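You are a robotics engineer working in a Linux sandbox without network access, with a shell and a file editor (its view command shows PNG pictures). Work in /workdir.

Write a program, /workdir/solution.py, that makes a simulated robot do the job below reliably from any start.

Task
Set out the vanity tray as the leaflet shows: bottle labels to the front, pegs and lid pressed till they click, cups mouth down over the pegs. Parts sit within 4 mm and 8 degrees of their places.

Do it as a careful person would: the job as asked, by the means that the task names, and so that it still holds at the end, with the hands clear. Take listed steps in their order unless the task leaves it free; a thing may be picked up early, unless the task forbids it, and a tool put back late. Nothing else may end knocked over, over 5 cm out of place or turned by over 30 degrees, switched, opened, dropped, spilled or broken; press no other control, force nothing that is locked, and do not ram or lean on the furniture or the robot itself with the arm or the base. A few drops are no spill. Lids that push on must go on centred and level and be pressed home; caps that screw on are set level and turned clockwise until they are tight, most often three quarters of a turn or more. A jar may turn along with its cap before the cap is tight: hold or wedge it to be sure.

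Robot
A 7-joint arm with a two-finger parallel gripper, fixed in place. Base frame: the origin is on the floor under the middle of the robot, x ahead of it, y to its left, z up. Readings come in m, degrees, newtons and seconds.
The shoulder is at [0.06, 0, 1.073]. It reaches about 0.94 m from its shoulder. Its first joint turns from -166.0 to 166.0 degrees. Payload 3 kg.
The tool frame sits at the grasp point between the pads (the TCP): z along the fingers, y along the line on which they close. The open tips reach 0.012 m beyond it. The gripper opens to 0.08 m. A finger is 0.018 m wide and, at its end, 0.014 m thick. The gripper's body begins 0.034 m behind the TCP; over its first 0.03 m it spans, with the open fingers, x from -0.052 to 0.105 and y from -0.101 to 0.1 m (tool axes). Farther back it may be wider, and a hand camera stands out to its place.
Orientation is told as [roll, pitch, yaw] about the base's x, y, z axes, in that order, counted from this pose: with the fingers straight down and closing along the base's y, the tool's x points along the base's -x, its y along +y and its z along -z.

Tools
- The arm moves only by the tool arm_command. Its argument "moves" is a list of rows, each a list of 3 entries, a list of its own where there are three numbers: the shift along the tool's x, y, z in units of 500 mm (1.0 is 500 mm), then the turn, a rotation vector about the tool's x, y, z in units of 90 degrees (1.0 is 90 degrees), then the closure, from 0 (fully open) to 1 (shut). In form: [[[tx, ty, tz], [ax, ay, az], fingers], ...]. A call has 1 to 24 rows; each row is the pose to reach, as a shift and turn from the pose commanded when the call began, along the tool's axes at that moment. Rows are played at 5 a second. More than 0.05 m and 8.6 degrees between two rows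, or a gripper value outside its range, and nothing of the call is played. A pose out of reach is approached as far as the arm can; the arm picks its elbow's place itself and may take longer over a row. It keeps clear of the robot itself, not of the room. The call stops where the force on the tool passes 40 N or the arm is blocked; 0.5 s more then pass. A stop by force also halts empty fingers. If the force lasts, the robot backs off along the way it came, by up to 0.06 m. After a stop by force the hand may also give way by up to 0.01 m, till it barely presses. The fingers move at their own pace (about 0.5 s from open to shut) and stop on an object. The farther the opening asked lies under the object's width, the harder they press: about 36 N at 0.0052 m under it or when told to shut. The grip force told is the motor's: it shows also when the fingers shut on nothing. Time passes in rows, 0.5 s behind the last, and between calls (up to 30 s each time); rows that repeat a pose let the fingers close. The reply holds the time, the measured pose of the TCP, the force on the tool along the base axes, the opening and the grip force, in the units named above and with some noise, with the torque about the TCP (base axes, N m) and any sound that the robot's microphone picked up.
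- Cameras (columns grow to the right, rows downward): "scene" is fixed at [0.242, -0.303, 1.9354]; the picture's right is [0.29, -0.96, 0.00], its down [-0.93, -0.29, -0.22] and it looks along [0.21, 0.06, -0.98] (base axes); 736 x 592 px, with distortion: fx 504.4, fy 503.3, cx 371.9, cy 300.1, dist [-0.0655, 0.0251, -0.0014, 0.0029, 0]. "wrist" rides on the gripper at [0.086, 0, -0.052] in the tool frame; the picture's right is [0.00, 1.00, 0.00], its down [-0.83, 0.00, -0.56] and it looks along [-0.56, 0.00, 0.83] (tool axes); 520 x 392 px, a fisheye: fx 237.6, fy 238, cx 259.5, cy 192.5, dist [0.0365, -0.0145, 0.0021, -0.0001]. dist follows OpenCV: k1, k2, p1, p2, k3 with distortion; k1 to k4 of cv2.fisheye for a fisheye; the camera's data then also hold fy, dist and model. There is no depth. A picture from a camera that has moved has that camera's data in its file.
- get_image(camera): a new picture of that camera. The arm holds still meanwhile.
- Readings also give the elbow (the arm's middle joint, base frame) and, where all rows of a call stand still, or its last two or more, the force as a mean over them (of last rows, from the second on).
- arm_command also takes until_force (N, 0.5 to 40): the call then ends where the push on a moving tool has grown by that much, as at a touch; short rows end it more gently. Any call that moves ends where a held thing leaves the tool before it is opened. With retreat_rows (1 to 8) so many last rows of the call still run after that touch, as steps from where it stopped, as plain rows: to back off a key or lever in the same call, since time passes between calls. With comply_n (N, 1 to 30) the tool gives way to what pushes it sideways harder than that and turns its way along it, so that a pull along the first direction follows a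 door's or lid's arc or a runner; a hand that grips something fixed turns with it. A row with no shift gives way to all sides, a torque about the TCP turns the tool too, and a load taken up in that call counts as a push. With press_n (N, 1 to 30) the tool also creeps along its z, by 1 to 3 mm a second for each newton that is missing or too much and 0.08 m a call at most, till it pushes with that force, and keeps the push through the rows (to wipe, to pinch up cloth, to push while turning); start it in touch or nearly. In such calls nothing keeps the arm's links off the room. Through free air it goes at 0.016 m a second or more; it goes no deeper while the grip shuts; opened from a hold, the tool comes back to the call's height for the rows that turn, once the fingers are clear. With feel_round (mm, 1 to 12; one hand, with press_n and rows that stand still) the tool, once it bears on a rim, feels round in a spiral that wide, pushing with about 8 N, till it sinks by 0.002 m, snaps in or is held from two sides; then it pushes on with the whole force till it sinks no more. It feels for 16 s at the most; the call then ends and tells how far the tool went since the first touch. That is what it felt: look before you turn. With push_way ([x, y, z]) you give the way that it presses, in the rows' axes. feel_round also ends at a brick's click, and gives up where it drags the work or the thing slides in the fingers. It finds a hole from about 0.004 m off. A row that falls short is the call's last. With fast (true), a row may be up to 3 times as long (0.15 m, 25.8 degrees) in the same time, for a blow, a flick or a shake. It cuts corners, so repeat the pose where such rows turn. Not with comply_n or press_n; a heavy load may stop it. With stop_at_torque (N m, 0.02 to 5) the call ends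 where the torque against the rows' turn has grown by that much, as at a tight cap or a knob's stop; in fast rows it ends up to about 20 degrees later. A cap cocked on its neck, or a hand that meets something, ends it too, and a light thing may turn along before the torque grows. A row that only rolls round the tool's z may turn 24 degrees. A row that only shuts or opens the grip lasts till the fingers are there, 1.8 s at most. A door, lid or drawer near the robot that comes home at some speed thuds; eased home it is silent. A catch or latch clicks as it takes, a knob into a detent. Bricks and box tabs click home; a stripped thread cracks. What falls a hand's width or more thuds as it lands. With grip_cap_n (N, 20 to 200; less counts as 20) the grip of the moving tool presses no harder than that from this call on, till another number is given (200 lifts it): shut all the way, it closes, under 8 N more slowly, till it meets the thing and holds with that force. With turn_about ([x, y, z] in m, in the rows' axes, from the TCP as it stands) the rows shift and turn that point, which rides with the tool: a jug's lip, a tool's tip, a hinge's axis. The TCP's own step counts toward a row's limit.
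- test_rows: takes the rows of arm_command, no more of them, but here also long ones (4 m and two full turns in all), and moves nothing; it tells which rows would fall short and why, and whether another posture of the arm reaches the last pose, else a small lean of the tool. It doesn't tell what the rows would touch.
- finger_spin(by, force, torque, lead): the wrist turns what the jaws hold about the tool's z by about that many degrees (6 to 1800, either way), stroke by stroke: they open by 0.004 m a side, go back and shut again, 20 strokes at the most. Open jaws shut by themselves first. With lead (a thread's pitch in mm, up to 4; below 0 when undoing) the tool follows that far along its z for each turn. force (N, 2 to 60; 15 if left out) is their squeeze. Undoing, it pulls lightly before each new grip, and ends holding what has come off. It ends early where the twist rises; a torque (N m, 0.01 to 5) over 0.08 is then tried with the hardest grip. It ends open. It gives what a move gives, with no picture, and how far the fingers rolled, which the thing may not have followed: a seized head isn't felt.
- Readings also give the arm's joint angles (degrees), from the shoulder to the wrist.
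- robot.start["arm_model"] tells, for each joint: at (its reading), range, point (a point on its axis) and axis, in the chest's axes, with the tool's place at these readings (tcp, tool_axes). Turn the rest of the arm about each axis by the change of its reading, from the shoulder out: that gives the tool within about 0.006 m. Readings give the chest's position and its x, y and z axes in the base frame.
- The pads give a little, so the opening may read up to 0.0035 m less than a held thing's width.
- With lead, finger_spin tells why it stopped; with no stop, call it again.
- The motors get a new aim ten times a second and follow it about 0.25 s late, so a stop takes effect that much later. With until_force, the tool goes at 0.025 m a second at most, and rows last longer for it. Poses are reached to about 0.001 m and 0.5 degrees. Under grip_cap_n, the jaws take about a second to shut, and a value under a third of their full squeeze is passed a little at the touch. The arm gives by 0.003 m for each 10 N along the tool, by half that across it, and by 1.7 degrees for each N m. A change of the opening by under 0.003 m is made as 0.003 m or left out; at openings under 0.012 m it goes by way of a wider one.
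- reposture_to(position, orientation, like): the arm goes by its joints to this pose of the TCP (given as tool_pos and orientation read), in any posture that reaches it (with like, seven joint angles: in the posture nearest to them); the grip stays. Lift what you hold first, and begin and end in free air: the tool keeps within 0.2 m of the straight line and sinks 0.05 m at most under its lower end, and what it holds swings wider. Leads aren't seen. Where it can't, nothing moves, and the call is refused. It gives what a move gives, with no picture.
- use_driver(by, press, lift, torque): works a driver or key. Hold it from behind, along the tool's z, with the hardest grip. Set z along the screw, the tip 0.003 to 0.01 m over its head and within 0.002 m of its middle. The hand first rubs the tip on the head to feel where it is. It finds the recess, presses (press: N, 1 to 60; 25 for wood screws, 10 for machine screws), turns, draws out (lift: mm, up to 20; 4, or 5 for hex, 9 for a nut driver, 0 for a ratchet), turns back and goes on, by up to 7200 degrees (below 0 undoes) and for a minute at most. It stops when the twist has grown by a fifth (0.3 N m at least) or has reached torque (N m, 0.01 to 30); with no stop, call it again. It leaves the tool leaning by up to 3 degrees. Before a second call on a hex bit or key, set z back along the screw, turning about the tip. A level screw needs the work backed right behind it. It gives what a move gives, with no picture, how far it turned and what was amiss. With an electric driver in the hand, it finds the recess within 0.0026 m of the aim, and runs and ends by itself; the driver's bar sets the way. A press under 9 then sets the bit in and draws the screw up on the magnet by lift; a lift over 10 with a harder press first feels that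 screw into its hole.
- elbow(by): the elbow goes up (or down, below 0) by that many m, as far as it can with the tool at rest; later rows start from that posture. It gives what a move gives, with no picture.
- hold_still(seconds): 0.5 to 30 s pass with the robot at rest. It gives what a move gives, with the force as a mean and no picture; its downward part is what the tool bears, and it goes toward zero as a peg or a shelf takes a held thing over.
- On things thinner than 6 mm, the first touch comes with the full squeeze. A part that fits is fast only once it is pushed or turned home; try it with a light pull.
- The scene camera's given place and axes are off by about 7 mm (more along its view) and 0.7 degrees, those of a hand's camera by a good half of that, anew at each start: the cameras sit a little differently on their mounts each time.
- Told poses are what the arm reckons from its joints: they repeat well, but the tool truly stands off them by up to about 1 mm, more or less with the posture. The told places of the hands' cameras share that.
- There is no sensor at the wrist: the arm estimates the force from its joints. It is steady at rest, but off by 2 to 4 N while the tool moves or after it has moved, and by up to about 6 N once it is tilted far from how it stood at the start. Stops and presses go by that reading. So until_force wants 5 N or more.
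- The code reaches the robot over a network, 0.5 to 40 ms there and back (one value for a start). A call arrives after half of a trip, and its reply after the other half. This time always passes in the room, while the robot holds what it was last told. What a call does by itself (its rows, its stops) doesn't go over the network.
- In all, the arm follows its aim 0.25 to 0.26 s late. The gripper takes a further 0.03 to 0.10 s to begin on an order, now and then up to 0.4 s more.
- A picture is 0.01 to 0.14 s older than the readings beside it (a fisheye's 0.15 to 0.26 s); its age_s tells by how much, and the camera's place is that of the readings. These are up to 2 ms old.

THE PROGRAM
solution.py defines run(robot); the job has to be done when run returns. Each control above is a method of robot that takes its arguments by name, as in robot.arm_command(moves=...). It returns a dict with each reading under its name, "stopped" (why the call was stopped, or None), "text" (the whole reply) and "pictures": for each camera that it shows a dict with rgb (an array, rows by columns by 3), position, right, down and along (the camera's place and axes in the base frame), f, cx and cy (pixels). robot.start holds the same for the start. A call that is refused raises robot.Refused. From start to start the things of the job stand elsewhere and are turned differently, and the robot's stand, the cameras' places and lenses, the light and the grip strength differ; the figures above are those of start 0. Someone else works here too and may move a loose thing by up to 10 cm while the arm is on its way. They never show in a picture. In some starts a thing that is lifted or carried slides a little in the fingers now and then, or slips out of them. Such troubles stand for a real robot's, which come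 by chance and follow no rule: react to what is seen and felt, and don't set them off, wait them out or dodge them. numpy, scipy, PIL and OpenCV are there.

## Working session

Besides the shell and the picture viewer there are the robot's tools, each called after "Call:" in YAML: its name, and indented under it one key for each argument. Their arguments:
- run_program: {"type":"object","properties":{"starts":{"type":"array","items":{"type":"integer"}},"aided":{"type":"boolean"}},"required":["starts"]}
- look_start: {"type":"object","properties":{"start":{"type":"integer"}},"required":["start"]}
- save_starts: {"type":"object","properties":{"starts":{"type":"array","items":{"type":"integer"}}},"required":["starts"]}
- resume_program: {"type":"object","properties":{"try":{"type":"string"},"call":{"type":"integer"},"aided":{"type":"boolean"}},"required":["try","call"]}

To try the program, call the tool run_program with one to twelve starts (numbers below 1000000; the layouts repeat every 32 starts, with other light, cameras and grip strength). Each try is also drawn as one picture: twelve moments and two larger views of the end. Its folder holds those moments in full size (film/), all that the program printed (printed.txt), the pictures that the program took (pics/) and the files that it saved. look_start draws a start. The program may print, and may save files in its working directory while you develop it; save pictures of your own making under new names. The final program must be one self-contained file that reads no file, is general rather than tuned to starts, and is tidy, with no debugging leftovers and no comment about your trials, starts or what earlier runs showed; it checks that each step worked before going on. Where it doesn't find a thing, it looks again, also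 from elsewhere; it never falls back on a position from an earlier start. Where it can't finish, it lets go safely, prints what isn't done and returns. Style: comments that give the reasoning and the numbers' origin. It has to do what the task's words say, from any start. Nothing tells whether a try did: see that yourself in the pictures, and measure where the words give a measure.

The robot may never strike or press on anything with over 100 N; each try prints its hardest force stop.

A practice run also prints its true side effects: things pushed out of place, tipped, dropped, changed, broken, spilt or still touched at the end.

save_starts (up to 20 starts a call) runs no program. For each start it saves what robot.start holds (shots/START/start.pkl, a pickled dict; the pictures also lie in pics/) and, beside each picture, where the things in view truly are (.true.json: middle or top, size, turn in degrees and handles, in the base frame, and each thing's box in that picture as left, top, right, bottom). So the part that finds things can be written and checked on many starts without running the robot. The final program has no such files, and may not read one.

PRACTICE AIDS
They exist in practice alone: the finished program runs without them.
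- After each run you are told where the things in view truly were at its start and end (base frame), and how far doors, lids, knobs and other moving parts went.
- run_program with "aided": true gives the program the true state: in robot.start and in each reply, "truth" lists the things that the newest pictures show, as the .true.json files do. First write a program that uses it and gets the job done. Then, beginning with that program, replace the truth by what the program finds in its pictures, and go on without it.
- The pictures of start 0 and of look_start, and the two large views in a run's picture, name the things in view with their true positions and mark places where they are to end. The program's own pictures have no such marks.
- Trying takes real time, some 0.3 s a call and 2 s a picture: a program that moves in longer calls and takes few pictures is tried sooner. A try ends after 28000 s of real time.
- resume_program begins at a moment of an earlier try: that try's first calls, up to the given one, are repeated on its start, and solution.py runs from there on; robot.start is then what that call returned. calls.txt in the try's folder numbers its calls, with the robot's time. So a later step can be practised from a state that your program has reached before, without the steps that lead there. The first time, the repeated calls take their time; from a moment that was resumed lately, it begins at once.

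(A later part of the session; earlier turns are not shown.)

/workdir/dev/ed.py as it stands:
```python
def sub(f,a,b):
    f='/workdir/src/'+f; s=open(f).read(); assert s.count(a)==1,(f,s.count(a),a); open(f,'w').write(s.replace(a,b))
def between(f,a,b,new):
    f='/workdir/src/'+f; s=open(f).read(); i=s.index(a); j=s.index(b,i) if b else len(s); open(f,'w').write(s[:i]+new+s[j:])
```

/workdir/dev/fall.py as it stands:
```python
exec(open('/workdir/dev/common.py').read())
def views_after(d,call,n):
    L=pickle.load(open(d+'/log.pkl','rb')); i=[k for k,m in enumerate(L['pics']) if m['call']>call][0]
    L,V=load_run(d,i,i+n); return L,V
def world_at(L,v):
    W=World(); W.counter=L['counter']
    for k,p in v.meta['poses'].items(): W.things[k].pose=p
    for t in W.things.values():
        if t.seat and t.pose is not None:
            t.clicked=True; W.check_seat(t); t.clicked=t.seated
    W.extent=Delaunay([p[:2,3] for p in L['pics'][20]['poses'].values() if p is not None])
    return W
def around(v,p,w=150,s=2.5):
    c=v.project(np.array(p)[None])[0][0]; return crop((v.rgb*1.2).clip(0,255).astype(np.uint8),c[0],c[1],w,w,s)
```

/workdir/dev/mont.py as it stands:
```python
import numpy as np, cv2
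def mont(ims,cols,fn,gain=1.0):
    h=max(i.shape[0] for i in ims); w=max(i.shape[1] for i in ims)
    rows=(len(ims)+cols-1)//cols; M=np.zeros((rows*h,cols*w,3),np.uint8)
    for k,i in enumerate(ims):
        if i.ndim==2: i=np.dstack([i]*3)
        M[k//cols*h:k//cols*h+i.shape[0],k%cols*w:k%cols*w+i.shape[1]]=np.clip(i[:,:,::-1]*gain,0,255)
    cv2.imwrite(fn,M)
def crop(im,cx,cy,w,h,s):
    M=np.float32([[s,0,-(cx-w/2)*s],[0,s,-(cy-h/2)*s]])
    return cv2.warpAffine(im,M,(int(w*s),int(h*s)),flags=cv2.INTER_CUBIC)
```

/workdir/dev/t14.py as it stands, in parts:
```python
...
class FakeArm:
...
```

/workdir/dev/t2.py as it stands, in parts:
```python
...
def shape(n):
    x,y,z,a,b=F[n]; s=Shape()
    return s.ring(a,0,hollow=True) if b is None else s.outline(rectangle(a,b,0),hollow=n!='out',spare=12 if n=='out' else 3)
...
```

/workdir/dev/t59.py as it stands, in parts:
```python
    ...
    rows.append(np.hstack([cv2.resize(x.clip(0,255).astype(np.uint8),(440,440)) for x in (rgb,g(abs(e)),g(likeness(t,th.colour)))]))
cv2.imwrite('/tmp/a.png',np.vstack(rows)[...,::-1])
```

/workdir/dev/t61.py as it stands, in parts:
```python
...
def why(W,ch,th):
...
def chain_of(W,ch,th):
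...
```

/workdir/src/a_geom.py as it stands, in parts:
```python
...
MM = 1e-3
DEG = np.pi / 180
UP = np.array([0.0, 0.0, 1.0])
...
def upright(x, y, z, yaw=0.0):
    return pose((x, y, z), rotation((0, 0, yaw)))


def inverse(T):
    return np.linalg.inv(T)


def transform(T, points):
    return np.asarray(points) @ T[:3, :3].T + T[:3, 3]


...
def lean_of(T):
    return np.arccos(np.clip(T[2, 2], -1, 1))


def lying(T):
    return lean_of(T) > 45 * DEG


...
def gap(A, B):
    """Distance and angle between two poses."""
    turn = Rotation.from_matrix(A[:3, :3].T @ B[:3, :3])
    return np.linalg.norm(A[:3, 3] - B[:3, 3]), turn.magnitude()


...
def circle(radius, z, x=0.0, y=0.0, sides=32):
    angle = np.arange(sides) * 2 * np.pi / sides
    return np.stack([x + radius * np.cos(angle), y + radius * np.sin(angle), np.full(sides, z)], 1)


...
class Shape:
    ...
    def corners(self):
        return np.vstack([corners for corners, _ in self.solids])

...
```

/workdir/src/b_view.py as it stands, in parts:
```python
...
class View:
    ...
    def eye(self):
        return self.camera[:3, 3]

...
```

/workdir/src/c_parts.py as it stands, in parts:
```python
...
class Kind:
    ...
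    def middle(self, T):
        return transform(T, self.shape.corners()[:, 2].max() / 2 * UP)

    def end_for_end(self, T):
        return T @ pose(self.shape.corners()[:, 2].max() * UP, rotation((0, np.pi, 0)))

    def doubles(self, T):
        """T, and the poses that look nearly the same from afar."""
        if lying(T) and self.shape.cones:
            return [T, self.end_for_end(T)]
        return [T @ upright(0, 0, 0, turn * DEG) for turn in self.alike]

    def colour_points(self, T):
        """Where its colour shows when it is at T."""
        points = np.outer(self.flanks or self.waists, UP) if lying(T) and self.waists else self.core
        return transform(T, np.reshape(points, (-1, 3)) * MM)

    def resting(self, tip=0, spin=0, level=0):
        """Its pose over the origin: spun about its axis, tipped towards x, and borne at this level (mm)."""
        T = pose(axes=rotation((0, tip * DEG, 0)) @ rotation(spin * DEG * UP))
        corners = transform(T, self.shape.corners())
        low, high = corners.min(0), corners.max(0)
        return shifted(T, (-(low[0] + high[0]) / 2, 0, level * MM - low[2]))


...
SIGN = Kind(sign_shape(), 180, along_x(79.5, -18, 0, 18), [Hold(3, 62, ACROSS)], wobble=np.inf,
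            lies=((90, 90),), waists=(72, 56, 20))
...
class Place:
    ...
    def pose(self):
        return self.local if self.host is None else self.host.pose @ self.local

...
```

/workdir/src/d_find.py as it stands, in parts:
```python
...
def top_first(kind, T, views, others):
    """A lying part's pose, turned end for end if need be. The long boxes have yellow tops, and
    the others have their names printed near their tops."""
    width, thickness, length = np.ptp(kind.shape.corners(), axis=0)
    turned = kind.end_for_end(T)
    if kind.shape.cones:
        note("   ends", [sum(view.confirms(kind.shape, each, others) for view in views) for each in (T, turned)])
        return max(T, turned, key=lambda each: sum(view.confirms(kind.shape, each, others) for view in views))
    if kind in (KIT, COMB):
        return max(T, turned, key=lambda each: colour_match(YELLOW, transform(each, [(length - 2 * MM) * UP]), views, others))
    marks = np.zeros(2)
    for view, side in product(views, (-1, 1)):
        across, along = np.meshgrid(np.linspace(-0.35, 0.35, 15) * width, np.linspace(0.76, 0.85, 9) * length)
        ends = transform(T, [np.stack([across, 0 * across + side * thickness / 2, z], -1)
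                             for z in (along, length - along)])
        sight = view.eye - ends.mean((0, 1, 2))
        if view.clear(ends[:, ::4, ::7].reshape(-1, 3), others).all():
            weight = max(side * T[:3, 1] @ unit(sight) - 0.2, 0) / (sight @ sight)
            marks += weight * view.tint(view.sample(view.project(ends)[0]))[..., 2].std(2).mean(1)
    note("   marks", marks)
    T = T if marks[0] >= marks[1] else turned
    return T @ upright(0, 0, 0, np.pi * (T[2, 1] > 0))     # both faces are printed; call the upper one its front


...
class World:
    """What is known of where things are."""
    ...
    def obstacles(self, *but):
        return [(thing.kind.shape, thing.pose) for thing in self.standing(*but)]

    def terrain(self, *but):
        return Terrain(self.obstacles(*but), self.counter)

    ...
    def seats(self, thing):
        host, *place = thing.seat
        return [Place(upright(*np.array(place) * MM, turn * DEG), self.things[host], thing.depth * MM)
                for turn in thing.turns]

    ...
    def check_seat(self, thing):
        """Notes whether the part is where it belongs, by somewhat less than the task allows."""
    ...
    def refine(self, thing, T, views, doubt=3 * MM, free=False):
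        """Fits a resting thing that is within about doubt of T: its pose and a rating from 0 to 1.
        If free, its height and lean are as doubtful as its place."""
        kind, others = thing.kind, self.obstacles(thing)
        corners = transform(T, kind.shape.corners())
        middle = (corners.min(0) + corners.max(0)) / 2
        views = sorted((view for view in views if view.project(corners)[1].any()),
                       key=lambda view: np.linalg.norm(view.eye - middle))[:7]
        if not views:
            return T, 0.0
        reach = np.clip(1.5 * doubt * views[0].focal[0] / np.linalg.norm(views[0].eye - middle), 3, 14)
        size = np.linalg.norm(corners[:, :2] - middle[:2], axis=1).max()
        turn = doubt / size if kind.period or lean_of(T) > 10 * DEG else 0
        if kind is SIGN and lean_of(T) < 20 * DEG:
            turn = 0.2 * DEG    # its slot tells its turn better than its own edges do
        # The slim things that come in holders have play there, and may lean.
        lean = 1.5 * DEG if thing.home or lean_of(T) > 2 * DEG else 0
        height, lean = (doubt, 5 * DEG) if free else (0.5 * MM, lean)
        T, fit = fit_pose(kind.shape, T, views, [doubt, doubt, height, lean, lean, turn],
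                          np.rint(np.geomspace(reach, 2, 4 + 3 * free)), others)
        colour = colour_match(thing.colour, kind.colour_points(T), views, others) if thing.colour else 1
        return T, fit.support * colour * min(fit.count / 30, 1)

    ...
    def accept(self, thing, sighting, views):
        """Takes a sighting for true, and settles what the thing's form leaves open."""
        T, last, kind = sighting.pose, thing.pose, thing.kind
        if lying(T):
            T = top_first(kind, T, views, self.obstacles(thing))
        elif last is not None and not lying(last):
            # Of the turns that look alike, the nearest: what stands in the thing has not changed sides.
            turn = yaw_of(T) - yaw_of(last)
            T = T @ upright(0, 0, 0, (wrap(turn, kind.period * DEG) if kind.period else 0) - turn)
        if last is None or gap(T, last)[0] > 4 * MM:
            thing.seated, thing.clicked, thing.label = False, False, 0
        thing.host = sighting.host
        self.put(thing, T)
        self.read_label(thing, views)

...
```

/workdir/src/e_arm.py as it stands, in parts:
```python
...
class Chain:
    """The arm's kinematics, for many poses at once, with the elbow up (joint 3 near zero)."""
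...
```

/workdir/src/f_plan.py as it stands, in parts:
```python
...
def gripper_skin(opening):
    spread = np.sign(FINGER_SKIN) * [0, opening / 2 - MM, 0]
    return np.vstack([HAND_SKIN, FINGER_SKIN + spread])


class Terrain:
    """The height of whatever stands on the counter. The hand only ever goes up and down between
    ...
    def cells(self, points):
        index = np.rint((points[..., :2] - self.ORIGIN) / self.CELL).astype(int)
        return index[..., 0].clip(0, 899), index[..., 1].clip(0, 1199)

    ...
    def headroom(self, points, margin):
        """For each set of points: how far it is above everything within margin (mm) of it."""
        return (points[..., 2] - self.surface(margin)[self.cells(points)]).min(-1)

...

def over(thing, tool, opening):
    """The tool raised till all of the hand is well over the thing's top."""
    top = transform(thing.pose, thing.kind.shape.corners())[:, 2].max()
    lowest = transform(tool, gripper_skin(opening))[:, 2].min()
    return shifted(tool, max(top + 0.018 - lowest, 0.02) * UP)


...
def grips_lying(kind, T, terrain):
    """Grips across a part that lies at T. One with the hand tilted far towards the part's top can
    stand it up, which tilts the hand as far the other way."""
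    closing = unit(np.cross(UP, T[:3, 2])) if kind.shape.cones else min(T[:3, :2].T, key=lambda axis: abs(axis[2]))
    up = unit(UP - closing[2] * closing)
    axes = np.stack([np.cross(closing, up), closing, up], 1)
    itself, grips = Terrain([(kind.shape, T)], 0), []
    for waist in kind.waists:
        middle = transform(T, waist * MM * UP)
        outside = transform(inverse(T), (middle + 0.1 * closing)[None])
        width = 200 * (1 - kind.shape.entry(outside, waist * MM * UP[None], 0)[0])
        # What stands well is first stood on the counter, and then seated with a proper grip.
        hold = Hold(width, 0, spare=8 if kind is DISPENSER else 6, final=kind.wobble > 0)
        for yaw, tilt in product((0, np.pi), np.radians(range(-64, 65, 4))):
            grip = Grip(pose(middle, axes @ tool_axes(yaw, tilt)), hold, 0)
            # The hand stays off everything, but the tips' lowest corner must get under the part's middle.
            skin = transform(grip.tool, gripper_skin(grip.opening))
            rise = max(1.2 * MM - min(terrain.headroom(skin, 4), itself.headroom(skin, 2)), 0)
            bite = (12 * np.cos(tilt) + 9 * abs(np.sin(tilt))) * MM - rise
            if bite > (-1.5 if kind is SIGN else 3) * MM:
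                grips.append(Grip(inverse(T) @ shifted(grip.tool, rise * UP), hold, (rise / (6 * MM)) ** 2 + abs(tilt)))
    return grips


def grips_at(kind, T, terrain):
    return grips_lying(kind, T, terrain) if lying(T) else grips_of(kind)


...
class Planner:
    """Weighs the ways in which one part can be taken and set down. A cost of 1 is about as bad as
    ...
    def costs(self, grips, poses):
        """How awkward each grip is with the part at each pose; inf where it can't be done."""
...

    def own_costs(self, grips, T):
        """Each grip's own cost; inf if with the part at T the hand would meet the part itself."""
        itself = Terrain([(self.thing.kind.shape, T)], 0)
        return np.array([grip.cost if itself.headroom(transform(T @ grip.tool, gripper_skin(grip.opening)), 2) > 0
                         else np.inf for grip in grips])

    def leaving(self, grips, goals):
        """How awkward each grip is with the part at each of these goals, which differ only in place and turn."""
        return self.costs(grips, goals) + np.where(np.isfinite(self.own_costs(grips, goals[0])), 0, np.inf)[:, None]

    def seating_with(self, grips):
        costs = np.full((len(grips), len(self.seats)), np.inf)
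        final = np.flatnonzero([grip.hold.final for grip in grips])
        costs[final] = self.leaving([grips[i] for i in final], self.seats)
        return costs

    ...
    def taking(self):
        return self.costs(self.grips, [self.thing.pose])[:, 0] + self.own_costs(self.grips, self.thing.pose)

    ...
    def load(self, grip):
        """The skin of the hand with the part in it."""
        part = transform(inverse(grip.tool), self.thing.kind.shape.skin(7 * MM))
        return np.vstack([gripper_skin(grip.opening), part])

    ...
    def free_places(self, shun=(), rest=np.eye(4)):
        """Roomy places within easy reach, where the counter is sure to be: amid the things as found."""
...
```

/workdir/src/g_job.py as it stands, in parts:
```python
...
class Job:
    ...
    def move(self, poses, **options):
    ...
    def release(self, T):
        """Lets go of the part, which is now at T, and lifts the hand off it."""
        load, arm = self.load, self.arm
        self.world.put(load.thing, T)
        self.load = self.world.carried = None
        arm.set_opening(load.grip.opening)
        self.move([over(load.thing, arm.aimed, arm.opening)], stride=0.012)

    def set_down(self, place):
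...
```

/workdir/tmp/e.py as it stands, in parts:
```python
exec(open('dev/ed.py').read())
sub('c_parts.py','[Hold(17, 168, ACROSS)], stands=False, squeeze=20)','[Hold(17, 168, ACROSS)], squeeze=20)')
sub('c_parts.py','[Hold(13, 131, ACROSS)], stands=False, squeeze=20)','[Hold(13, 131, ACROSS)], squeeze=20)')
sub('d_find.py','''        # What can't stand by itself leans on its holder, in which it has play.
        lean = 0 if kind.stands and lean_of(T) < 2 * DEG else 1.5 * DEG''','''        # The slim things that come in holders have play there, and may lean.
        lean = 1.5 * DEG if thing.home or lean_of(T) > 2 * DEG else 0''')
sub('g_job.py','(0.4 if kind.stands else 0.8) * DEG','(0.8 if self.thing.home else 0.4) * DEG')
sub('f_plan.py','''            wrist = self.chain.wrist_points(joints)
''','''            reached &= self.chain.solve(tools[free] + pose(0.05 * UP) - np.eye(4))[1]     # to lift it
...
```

```bash
cd /workdir && cat dev/t54.py; cat dev/t55.py; cat dev/common.py | sed -n 1,72p
```

```text
# gathers the falls that were looked at from four sides
exec(open('/workdir/dev/fall.py').read())
import re
cases=[]
for f in sorted(glob.glob('runs/0[2-9]*/notes.txt')):
    d=os.path.dirname(f); t=open(f).read()
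    ms=list(re.finditer(r'TROUBLE the (.*) slipped out of the fingers (\d+)',t))
    if not ms or not os.path.exists(d+'/log.pkl') or int(d[5:8])<26: continue
    L=pickle.load(open(d+'/log.pkl','rb'))
    for m in ms:
        n,c=m[1],int(m[2]); P=[p for p in L['pics'] if p['call']>c][:4]
        k=1
        while k<len(P) and P[k]['call']-P[k-1]['call']<7 and not P[k]['holding'] and P[k]['tool'][2,3]>L['counter']+.28 and P[k]['width']==P[k]['width']: k+=1
        k=4 if k==4 else 2
        tr=[t for p in P[:k] for t in p['truth'] or [] if t['name']==TN[n]]
        last=P[0]['poses'][n]
        tr=min(tr,key=lambda t:np.linalg.norm(np.subtract(t['centre'][:2],last[:2,3]))) if tr else None
        cases.append((d,c,n,k,tr)); print(len(cases)-1,d[5:],c,n,k,tr and (tr['centre'],tr['tilt'],'moved %.0f'%(1000*np.linalg.norm(np.subtract(tr['centre'][:2],last[:2,3])))))
pickle.dump(cases,open('tmp/falls.pkl','wb'))
# offline: relocating what fell
import sys; args=sys.argv[1:]
exec(open('/workdir/dev/fall.py').read())
cases=pickle.load(open('tmp/falls.pkl','rb'))
verbose='-v' in args
if not verbose: note=lambda *w:None
ims=[]
for i in [int(a) for a in args if a[0]!='-'] or range(len(cases)):
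    d,c,n,k,tr=cases[i]; L,V=views_after(d,c-1 if False else c,k); W=world_at(L,V[0]); th=W.things[n]; th.seated=False; t0=time.time()
    for o in W.things.values():
        if o.seated: o.host=W.things[o.seat[0]]
    S=W.search_round(th,th.pose,V); r=S.rating; ok=S.host and S.host.name
    if S.pose is not None: W.accept(th,S,V)
    print(i,n,k,ok,'%.2f'%r,'lean %.0f'%(lean_of(th.pose)/DEG),tr and tr['tilt'],tr and ((th.kind.middle(th.pose)-tr['centre'])*1000).round(),'%.0fs'%(time.time()-t0),flush=True)
    ims.append(np.hstack([judge(v,th.kind.shape,th.pose,260,W.obstacles(th),1.15) for v in V[:2]]))
while len(ims)%3: ims.append(ims[0]*0)
cv2.imwrite('/tmp/a%s.png'%os.environ.get('N',''),np.vstack([np.hstack(ims[i:i+3]) for i in range(0,len(ims),3)])[...,::-1])
import sys,glob,pickle,json,os,time
sys.path.insert(0,'/workdir/dev')
for f in sorted(glob.glob('/workdir/src/[a-y]_*.py')):
    exec(compile(open(f).read(),f,'exec'),globals())
from mont import *
_n=lambda:0
_nudged=nudged
def nudged(T,step,frame=None): return _nudged(T,np.asarray(step))
np.set_printoptions(precision=4,suppress=True,linewidth=170)
def overlay(view,items,s=4,box=None,gain=1.3,size=None,others=()):
    pts=[view.visible_edges(sh,T,others)[1] for sh,T in items]
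    allp=np.vstack(pts)
    if box is None:
        if len(allp)==0: return np.zeros((10,10,3),np.uint8)
        lo,hi=allp.min(0)-8,allp.max(0)+8; c=(lo+hi)/2; w,h=hi-lo
        if size: s=size/max(w,h); w=h=max(w,h)
    else: c=np.array(box[:2]); w,h=box[2:]
    im=crop(np.clip(view.rgb*gain,0,255).astype(np.uint8),c[0],c[1],w,h,s)
    cols=[(255,0,0),(0,255,0),(0,80,255),(255,0,255),(255,255,0),(0,255,255)]
    for k,p in enumerate(pts):
        for u in (p-(c-[w/2,h/2]))*s: cv2.circle(im,(int(u[0]*16),int(u[1]*16)),16 if s>1.6 else 8,cols[k%6],-1,cv2.LINE_AA,4)
    return im
def ortho(view,T,xr,yr,z,s):
    X,Y=np.meshgrid(np.arange(xr[0],xr[1],1/s),np.arange(yr[1],yr[0],-1/s))
    px,ok=view.project(transform(T,np.stack([X,Y,0*X+z],-1)*MM))
    return view.sample(px,view.rgb,cv2.INTER_CUBIC)*ok[...,None]
def fit_shape(builder,par,T,views,reaches=(5,4,3,2,2),fixed=(),psig=(4,4,0,0,0,5),others=()):
    keys=[k for k in par if k not in fixed]; par=dict(par)
    sig=np.concatenate([np.array(psig)*np.array([MM]*3+[DEG]*3),np.full(len(keys),3.0)])+1e-9
    for reach in reaches:
        sh=builder(**par); M=[]
        for v in views:
            eye=transform(inverse(T),v.eye); P,tn,ho=sh.edges(eye); k=~sh.hides(eye,P,-0.4*MM); k[k]=v.clear(transform(T,P[k]),others)
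            _,px,nr,ho=v.visible_edges(sh,T,others); o,s=v.steps(px,nr,ho,reach); M.append((v,eye,k,nr,(px*nr).sum(1)+o,s))
        def res(z):
            d=z*sig; s2=builder(**{**par,**{k:par[k]+d[6+i] for i,k in enumerate(keys)}}); T2=nudged(T,d[:6],pose(T[:3,3]))
            return np.concatenate([(v.project(transform(T2,s2.edges(eye)[0][k]))[0]*nr).sum(1)-f for v,eye,k,nr,f,s in M])
        z=np.zeros(len(sig)); r=res(z); J=[]
        for e in np.eye(len(z)):
            try: J.append((res(2e-3*e)-r)/2e-3)
            except Exception: J.append((res(-2e-3*e)-r)/-2e-3)
        J=np.stack(J,1); w0=np.concatenate([m[5] for m in M])
        for k in np.geomspace(reach*.6,0.5,6):
            w=w0/(1+((r+J@z)/k)**2)**2; H=J.T@(J*w[:,None])+np.eye(len(z)); z=-np.linalg.solve(H,J.T@(w*r))
        d=z*sig; T=nudged(T,d[:6],pose(T[:3,3]))
        for i,k in enumerate(keys): par[k]+=d[6+i]
    sd=np.sqrt(np.diag(np.linalg.inv(H)))*sig
    print('  pos',T[:3,3],round(yaw_of(T)/DEG,1),' '.join(f'{k}={par[k]:.1f}({sd[6+i]:.1f})' for i,k in enumerate(keys)),'support %.2f'%((w0*(abs(r+J@z)<.8)).mean()))
    return par,T
def load_run(d,first=0,last=None):
    L=pickle.load(open(d+'/log.pkl','rb')); views=[]
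    fs=sorted(glob.glob(d+'/pics/*_wrist.png'),key=lambda f:int(os.path.basename(f).split('_')[0]))
    metas=[m for m in L['pics'] if m['camera']=='wrist']; fs=fs[len(fs)-len(metas):]
    for f,m in list(zip(fs,metas))[first:last]:
        p=json.load(open(f[:-4]+'.json')); p['rgb']=cv2.imread(f)[:,:,::-1].copy()
        if 'tool' in m: v=View(p,m['tool'],L['mount'],m['width'])
        else:
            told=pose(p['position'],Rotation.from_matrix(np.transpose([p['right'],p['down'],p['along']])).as_matrix())
            v=View(p,told@inverse(L['mount']),L['mount']@L['mount_error'],m['width'])
        v.meta=m; v.file=f; views.append(v)
    return L,views
def truth_of(L):
    out=[]
    for tr in [L['start'].get('truth')]+[m['truth'] for m in L['pics']]:
        if not tr: continue
        if isinstance(tr,dict):
            lists=[tr['things']] if 'things' in tr else [x['things'] if isinstance(x,dict) else x for x in tr.values()]
        else: lists=[tr]
        for l in lists:
            for t in l:
                if 'centre' in t and not any(o['name']==t['name'] and np.linalg.norm(np.subtract(o['centre'],t['centre']))<0.005 for o in out): out.append(t)
    return out
```

```bash
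cd /workdir && cat > dev/t62.py <<'EOF'
# planner on all real lying poses, with the earlier parts seated
import sys; A=sys.argv[1:]; sys.argv=sys.argv[:1]
exec(open('/workdir/dev/t61.py').read())
import re
def gather():
    cases=[]
    for f in sorted(glob.glob('runs/0[2-9]*/log.pkl')):
        d=f.split('/')[1]
        if int(d[:3])<25: continue
        L=pickle.load(open(f,'rb')); P=L['pics']
        if len(P)<20: continue
        first=next((p['poses'] for p in P if all(v is not None for v in p['poses'].values())),None)
        if first is None: continue
        seq=[p['poses'] for p in P]+[{k:v[0] for k,v in L['end'].items()}]; last={}
        for ps in seq:
            for n,T in ps.items():
                if T is not None and lying(T) and (n not in last or gap(T,last[n])[0]>0.02):
                    last[n]=T; cases.append((d,n,T,first,L['counter'],L['start']))
    return cases
if not os.path.exists('tmp/lying.pkl') or '-g' in A: pickle.dump(gather(),open('tmp/lying.pkl','wb'))
cases=pickle.load(open('tmp/lying.pkl','rb'))
def setup(i):
    d,n,T,first,counter,start=cases[i]
    W=World(); W.counter=counter
    for k,p in first.items(): W.things[k].pose=p
    W.extent=Delaunay([p[:2,3] for p in first.values()])
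    for t in W.things.values():
        if t.name==n: break
        if t.seat: t.pose=W.seats(t)[0].pose; t.clicked=True; W.check_seat(t)
    W.things[n].pose=T
    return W,FakeArm(Chain(start)),W.things[n]
if __name__=='__main__':
  idx=[int(a) for a in A if a[0]!='-'] or range(len(cases))
  if '-e' in A: idx=idx[::2]
  if '-o' in A: idx=idx[1::2]
  for i in idx:
    W,ch,th=setup(i); t0=time.time(); p=transform(inverse(W.tray.pose),th.kind.middle(th.pose))*1000; l=round(lean_of(th.pose)/DEG)
    if '-w' in A: why(W,ch,th)
    print(i,cases[i][0][:3],th.name,p.round(),l,'|',chain_of(W,ch,th),'%.0fs'%(time.time()-t0),flush=True)
EOF
python3 dev/t62.py -g 0 >/dev/null; (python3 dev/t62.py -e > /tmp/o1.txt &  python3 dev/t62.py -o > /tmp/o2.txt; wait); cat /tmp/o1.txt /tmp/o2.txt | sort -n
```

```text
0 025 orange kit [-264.   -6.   10.] 89 | stand 8.4 (-32>57); seat 0.0 (0>0) 2s
1 025 orange kit [-259.   -6.   25.] 80 | stand 7.0 (-20>60); seat 0.0 (0>0) 4s
2 025 shampoo [  60. -131.   14.] 90 | NONE 3s
3 025 shampoo [ 218. -209.   14.] 90 | lay 5.6 (0>0); stand 2.2 (-48>42); seat 0.6 (8>8) 7s
4 025 shampoo [-323.  -50.   14.] 90 | stand 9.9 (16>-74); seat 0.6 (8>8) 2s
5 025 sign [-306. -132.    2.] 89 | NONE 5s
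6 025 left peg [83. 56. 18.] 90 | NONE 3s
7 025 shampoo [  48. -188.   14.] 90 | stand 3.9 (-52>38); seat 0.6 (8>8) 2s
8 025 shampoo [-297.  -76.   14.] 90 | conditioner stand 2.3 (-24>-24); lay 5.8 (-12>-12); stand 2.1 (-48>42); seat 0.5 (0>0) 9s
9 025 shampoo [-500.  -15.   14.] 90 | stand 4.4 (24>-66); seat 0.5 (0>0) 2s
10 025 sign [-154.  -17.   41.] 72 | NONE 3s
11 026 sign [-308. -127.    1.] 90 | NONE 6s
12 026 comb [-394.   96.   22.] 90 | teal kit stand 4.0 (0>0); lay 10.3 (12>12); stand 9.7 (-44>46); seat 4.1 (24>24) 17s
13 026 comb [-386.  114.   31.] 91 | teal kit stand 4.0 (0>0); lay 10.8 (-28>-29); stand 9.7 (-44>46); seat 4.1 (24>24) 17s
14 028 left peg [345.  64.  11.] 97 | left cup stand 0.0 (0>0); NONE 17s
15 028 left peg [315.  49.   7.] 90 | left cup stand 0.0 (0>0); right cup stand 0.0 (0>0); lay 7.0 (0>0); seat 5.5 (24>-66) 32s
16 028 left peg [371.  -7.   8.] 90 | seat 5.7 (24>-66) 3s
17 028 yellow carton [-427. -231.   21.] 89 | stand 5.0 (28>-61); seat 0.0 (0>0) 2s
18 028 shower gel [144. 151.  14.] 90 | NONE 3s
19 028 sign [ 13. -74.  21.] 90 | NONE 3s
20 028 dispenser [-586. -176.   27.] 91 | NONE 4s
21 028 left peg [159.  48.  28.] 88 | seat 3.4 (-48>40) 3s
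22 028 right peg [194.  27.  26.] 105 | lay 21.8 (-4>11); stand 15.8 (20>-70); seat 0.0 (0>0) 9s
23 028 right peg [-33. 135.   8.] 90 | stand 15.8 (20>-70); seat 0.0 (0>0) 4s
24 028 left cup [307.  28.  31.] 95 | lay 15.6 (8>10); stand 5.8 (-52>45); seat 0.0 (0>0) 8s
25 028 left cup [-44. 166.  31.] 97 | stand 5.8 (-52>45); seat 0.0 (0>0) 4s
26 028 jar [  59. -158.   24.] 91 | stand 8.3 (20>-71); seat 0.3 (8>8) 4s
27 028 orange kit [-441. -107.   69.] 64 | seat 1.3 (-28>36) 3s
28 028 orange kit [-439. -102.   73.] 113 | lay 8.9 (-32>-9); seat 5.8 (20>-70) 6s
29 028 orange kit [-129.  209.   13.] 90 | seat 5.8 (20>-70) 3s
30 028 teal kit [-167.  -48.   37.] 92 | stand 15.5 (-20>72); seat 0.0 (0>0) 2s
31 028 teal kit [-129.  209.   13.] 90 | stand 7.6 (-24>66); seat 0.0 (0>0) 3s
32 028 teal kit [-104.  188.    7.] 89 | stand 8.3 (-36>53); seat 0.0 (0>0) 3s
33 028 conditioner [-198. -154.   14.] 90 | lay 8.7 (-28>-28); stand 4.1 (-48>42); seat 2.5 (0>0) 5s
34 028 conditioner [ 221. -183.   14.] 90 | stand 4.0 (-40>50); seat 2.5 (0>0) 3s
35 028 shower gel [ 276. -107.   13.] 91 | stand 4.2 (-48>43); seat 2.5 (0>0) 3s
36 028 body lotion [ -79. -181.   14.] 90 | lay 6.1 (-24>-24); stand 4.1 (-48>42); seat 2.5 (0>0) 7s
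37 028 body lotion [ 296. -173.   14.] 90 | stand 4.0 (-44>46); seat 2.5 (0>0) 3s
38 028 sign [-242.  -94.    1.] 91 | lay 12.3 (4>3); seat 7.3 (-48>42) 6s
39 030 body lotion [ -71. -152.   13.] 91 | lay 5.9 (0>1); stand 4.1 (-48>42); seat 2.5 (0>0) 5s
40 030 body lotion [-514.  -92.   14.] 90 | stand 4.1 (-48>42); seat 2.5 (0>0) 3s
41 031 shampoo [  -3. -143.   14.] 90 | conditioner stand 0.3 (-8>-8); lay 8.3 (-36>-36); stand 2.1 (-48>42); seat 0.5 (0>0) 11s
42 031 shampoo [ -66. -141.   13.] 91 | body lotion stand 0.8 (8>8); conditioner stand 0.3 (-8>-8); stand 5.6 (24>-67); seat 0.5 (0>0) 13s
43 031 conditioner [156. 164.  28.] 93 | NONE 3s
44 031 shower gel [  32. -129.   15.] 88 | stand 4.8 (-44>44); seat 2.5 (0>0) 3s
45 031 sign [-62.  40.  21.] 91 | NONE 3s
46 031 dispenser [-302.  163.   27.] 91 | NONE 4s
47 031 conditioner [-72. 115.  15.] 89 | NONE 2s
48 031 shower gel [ 101. -129.   15.] 89 | stand 3.8 (-44>45); seat 2.5 (0>0) 3s
49 031 sign [-352.  -49.    1.] 89 | NONE 2s
```

```bash
cd /workdir && cat > dev/t63.py <<'EOF'
import sys; B=sys.argv[1:]; sys.argv=sys.argv[:1]
src=open('/workdir/dev/t62.py').read().split("if __name__")[0]; exec(src)
ims=[]
for i in map(int,B):
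    W,ch,th=setup(i); print(i,end=' '); why(W,ch,th)
    t=W.terrain(th); me=Terrain([(th.kind.shape,th.pose)],0); c=t.cells(th.kind.middle(th.pose)); r=80
    h=(t.height-W.counter)[c[0]-r:c[0]+r,c[1]-r:c[1]+r]; m=me.height[c[0]-r:c[0]+r,c[1]-r:c[1]+r]>0.1
    im=cv2.applyColorMap((np.sqrt(h.clip(0,.2)/.2)*255).astype(np.uint8),cv2.COLORMAP_VIRIDIS); im[m]=(0,0,255)
    top=(t.cells(transform(th.pose,th.kind.shape.corners()[:,2].max()*UP))); cv2.circle(im,(int(top[1]-c[1]+r),int(top[0]-c[0]+r)),2,(255,255,255),-1)
    im=cv2.resize(im[::-1,::-1],None,fx=2,fy=2,interpolation=cv2.INTER_NEAREST); cv2.putText(im,'%d %s'%(i,th.name),(4,16),0,.5,(255,255,255)); ims.append(im)
while len(ims)%4: ims.append(ims[0]*0)
cv2.imwrite('/tmp/a.png',np.vstack([np.hstack(ims[i:i+4]) for i in range(0,len(ims),4)]))
EOF
python3 dev/t63.py 2 5 6 10 11 18 19 20 46 47 49 38 | cut -c1-260 | sed 's/np.float64//g'
```

```text
2 shampoo polar [0.41 0.49] axis vs bearing -37 grips 0 feasible 0
5 sign polar [1.15 0.52] axis vs bearing -124 grips 88 feasible 80
 reached 81 margin 88 wrist 81
  [(-40, 41, 72, (8.5)), (-28, 29, 72, (7.3)), (-16, 17, 72, (6.1)), (-4, 5, 72, (4.8)), (-40, -39, 72, (7.5)), (-28, -27, 72, (7.0)), (-16, -15, 72, (6.1)), (-4, -3, 72, (4.8)), (
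6 left peg polar [0.46 0.68] axis vs bearing -29 grips 0 feasible 0
10 sign polar [-0.36  0.49] axis vs bearing 157 grips 8 feasible 2
 reached 2 margin 8 wrist 2
  [(-61, 82, 74, (7.2))]
11 sign polar [0.87 0.45] axis vs bearing -109 grips 87 feasible 84
 reached 84 margin 87 wrist 84
  [(-36, 36, 72, (9.9)), (-24, 24, 72, (7.1)), (-12, 12, 72, (5.8)), (0, 0, 72, (4.4)), (-40, -40, 72, (7.9)), (-28, -28, 72, (7.1)), (-16, -16, 72, (6.2)), (-4, -4, 72, (4.9)), (8
18 shower gel polar [0.48 0.8 ] axis vs bearing 100 grips 0 feasible 0
19 sign polar [0.62 0.51] axis vs bearing 33 grips 0 feasible 0
20 dispenser polar [1.56 0.62] axis vs bearing 49 grips 43 feasible 21
 reached 22 margin 43 wrist 22
  [(-36, 35, 104, (4.0)), (-24, 23, 104, (0.6)), (-12, 11, 104, (0.2)), (0, -1, 104, (0.0)), (-20, 19, 85, (2.4)), (-8, 7, 85, (0.3)), (4, -5, 85, (0.3))]
46 dispenser polar [0.8  0.68] axis vs bearing 63 grips 42 feasible 22
 reached 22 margin 42 wrist 22
  [(-28, 27, 104, (5.8)), (-16, 15, 104, (0.4)), (-4, 3, 104, (0.1)), (-20, -21, 104, (3.5)), (-20, 19, 85, (2.6)), (-8, 7, 85, (0.3)), (4, -5, 85, (0.2)), (-16, -17, 85, (1.9))]
47 conditioner polar [0.65 0.67] axis vs bearing -67 grips 0 feasible 0
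49 sign polar [1.13 0.55] axis vs bearing -121 grips 0 feasible 0
38 sign polar [0.88 0.38] axis vs bearing -6 grips 29 feasible 21
 reached 21 margin 29 wrist 21
  [(-20, -21, 20, (9.7)), (-8, -9, 20, (7.7)), (4, 3, 20, (5.0)), (-24, 23, 20, (7.5)), (-12, 11, 20, (6.5)), (0, -1, 20, (5.1)), (12, -13, 20, (8.5))]
```

View /tmp/a.png

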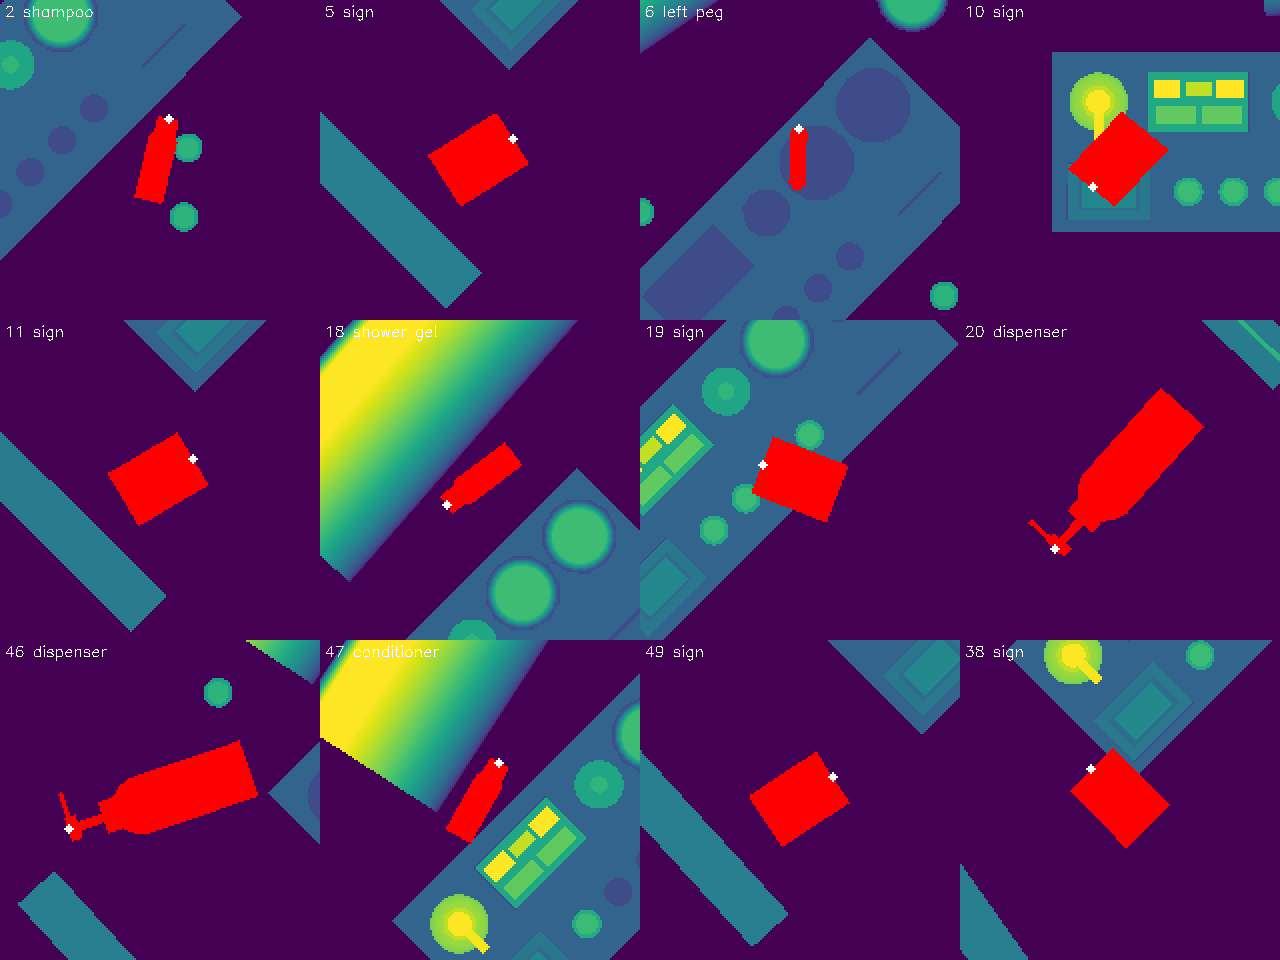

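```bash
cd /workdir && cat > /tmp/d1.py <<'EOF'
import sys; B=sys.argv[1:]; sys.argv=sys.argv[:1]
exec(open('/workdir/dev/t62.py').read().split("if __name__")[0])
np.set_printoptions(precision=3)
for i in map(int,B):
    W,ch,th=setup(i); P=Planner(ch,W,th); kind=th.kind;T=th.pose
    print(i,th.name,'z',(transform(T,kind.shape.corners())[:,2].min()-W.counter)*1000,'direct finite',np.isfinite(P.taking[:,None]+P.seating).sum(),'seating',np.isfinite(P.seating).sum(), 'places',np.array(P.free_places()))
    rest = max((kind.resting(tip, spin + turn) for tip, spin in kind.lies for turn in (range(0, 360, 2) if kind.shape.cones else (0, 180))), key=lambda rest: rest[2, :3] @ T[2, :3])
    pl=P.free_places(rest=rest); print(' lay places',np.array(pl))
    if len(pl):
        spots=P.spots(pl,rest); again=grips_at(kind,spots[0],Terrain([],W.counter)); on=P.seating_with(again).min(1); st=P.leaving(again,P.spots(pl,np.eye(4))).min(1)
        print(' again',len(again),'seatable',np.isfinite(on).sum(),'standable',np.isfinite(st).sum(),'own',np.isfinite(P.own_costs(again,spots[0])).sum())
        g=[P.grips[k] for k in np.flatnonzero(np.isfinite(P.taking))]; print(' leaving',np.isfinite(P.leaving(g,spots)).sum())
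EOF
python3 /tmp/d1.py 5 11 38 20 46
```

```text
5 sign z -0.8898552529704729 direct finite 0 seating 0 places [[0.25  0.44 ]
 [0.325 0.5  ]
 [0.385 0.575]
 [0.505 0.155]]
 lay places [[0.265 0.425]
 [0.37  0.53 ]
 [0.505 0.155]
 [0.565 0.065]]
 again 114 seatable 0 standable 11 own 114
 leaving 2472
11 sign z -0.7696310496698722 direct finite 0 seating 0 places [[0.37  0.56 ]
 [0.385 0.35 ]
 [0.445 0.425]
 [0.505 0.5  ]]
 lay places [[ 0.4    0.35 ]
 [ 0.52   0.47 ]
 [ 0.535  0.02 ]
 [ 0.61  -0.04 ]]
 again 114 seatable 0 standable 11 own 114
 leaving 2820
38 sign z -0.9128547545864674 direct finite 0 seating 0 places [[0.265 0.425]
 [0.355 0.47 ]
 [0.37  0.575]
 [0.445 0.515]]
 lay places [[ 0.295  0.41 ]
 [ 0.4    0.5  ]
 [ 0.535 -0.01 ]
 [ 0.61  -0.07 ]]
 again 114 seatable 14 standable 11 own 114
 leaving 767
20 dispenser z -2.7245863877607412 direct finite 0 seating 0 places [[0.25  0.485]
 [0.28  0.575]
 [0.52  0.11 ]
 [0.58  0.035]]
 lay places [[0.52  0.11 ]
 [0.58  0.035]
 [0.775 0.155]]
 again 44 seatable 0 standable 0 own 44
 leaving 623
46 dispenser z -1.7143780938424502 direct finite 0 seating 0 places [[0.295 0.41 ]
 [0.355 0.485]
 [0.4   0.575]
 [0.445 0.485]]
 lay places [[ 0.73  -0.085]
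 [ 0.505  0.59 ]
 [ 0.82  -0.01 ]
 [ 0.895  0.05 ]]
 again 44 seatable 0 standable 0 own 44
 leaving 654
```

```bash
cd /workdir && cat > /tmp/e2.py <<'EOF'
exec(open('dev/ed.py').read())
between('c_parts.py', """        if lying(T) and self.shape.cones:
            return [T, self""", """    def colour_points""", """        spun = [T @ upright(0, 0, 0, turn * DEG) for turn in self.alike]
        return spun + [self.end_for_end(T)] * bool(lying(T) and self.shape.cones)

""")
sub('d_find.py', """    T = T if marks[0] >= marks[1] else turned
    return T @ upright(0, 0, 0, np.pi * (T[2, 1] > 0))     # both faces are printed; call the upper one its front
""", """    return T if marks[0] >= marks[1] else turned
""")
sub('d_find.py', """            T = top_first(kind, T, views, self.obstacles(thing))
""", """            T = top_first(kind, T, views, self.obstacles(thing))
            if kind is SIGN:
                thing.turns = (0, 180)      # its faces are printed alike
""")
sub('d_find.py', """        lean = 1.5 * DEG if thing.home or lean_of(T) > 2 * DEG else 0
        height, lean = (doubt, 5 * DEG) if free else (0.5 * MM, lean)
""", """        height, lean = 0.5 * MM, 1.5 * DEG if thing.home or lean_of(T) > 2 * DEG else 0
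        if free:
            height, lean = doubt, 5 * DEG
        elif abs(lean_of(T) - 90 * DEG) < 0.1 * DEG:    # it lies flat on something level
            height, lean = 0.1 * MM, 0
""")
sub('f_plan.py', '''def over(thing, tool, opening):''', '''def drawn_back(tool):
    """Where the hand goes as it lets go. If it lies nearly level, it can't rise before it has backed off."""
    return tool @ pose(-0.025 * UP) if tool[2, 2] > -np.cos(58 * DEG) else tool


def over(thing, tool, opening):''')
sub('f_plan.py', '''    def own_costs(self, grips, T):
        """Each grip's own cost; inf if with the part at T the hand would meet the part itself."""
        itself = Terrain([(self.thing.kind.shape, T)], 0)
        return np.array([grip.cost if itself.headroom(transform(T @ grip.tool, gripper_skin(grip.opening)), 2) > 0
                         else np.inf for grip in grips])

    def leaving(self, grips, goals):
        """How awkward each grip is with the part at each of these goals, which differ only in place and turn."""
        return self.costs(grips, goals) + np.where(np.isfinite(self.own_costs(grips, goals[0])), 0, np.inf)[:, None]
''', '''    def snags(self, grips, T, leaving=False):
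        """For each grip: inf if with the part at T the hand would meet the part itself, or else 0."""
        itself = Terrain([(self.thing.kind.shape, T)], 0)
        tools = [drawn_back(T @ grip.tool) if leaving else T @ grip.tool for grip in grips]
        return np.array([0 if itself.headroom(transform(tool, gripper_skin(grip.opening)), 2) > 0 else np.inf
                         for tool, grip in zip(tools, grips)])

    def own_costs(self, grips, T):
        return self.snags(grips, T) + [grip.cost for grip in grips]

    def leaving(self, grips, goals):
        """How awkward each grip is with the part at each of these goals, which differ only in place and turn."""
        return self.costs(grips, goals) + self.snags(grips, goals[0], leaving=True)[:, None]
''')
sub('g_job.py', """        self.move([over(load.thing, arm.aimed, arm.opening)], stride=0.012)
""", """        back = drawn_back(arm.aimed)
        self.move([back] * (back is not arm.aimed) + [over(load.thing, back, arm.opening)], stride=0.012)
""")
sub('f_plan.py', "if bite > (-1.5 if kind is SIGN else 3) * MM:", "if bite > (-2.5 if kind is SIGN else 3) * MM:")
EOF
python3 /tmp/e2.py; sed -i 's/    W.things\[n\].pose=T$/    W.things[n].pose=T\n    if n=="sign": W.things[n].turns=(0,180)/' dev/t62.py; python3 dev/t62.py 5 11 38 49 20 46
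```

```text
5 025 sign [-306. -132.    2.] 89 | seat 8.1 (-40>49) 2s
11 026 sign [-308. -127.    1.] 90 | seat 8.3 (-44>46) 2s
38 028 sign [-242.  -94.    1.] 91 | lay 12.3 (4>3); seat 7.3 (-48>42) 5s
49 031 sign [-352.  -49.    1.] 89 | lay 12.4 (0>1); seat 7.3 (-48>42) 6s
20 028 dispenser [-586. -176.   27.] 91 | stand 3.0 (-32>59); seat 0.3 (0>0) 1s
46 031 dispenser [-302.  163.   27.] 91 | stand 4.6 (-24>67); seat 0.3 (0>0) 2s
```

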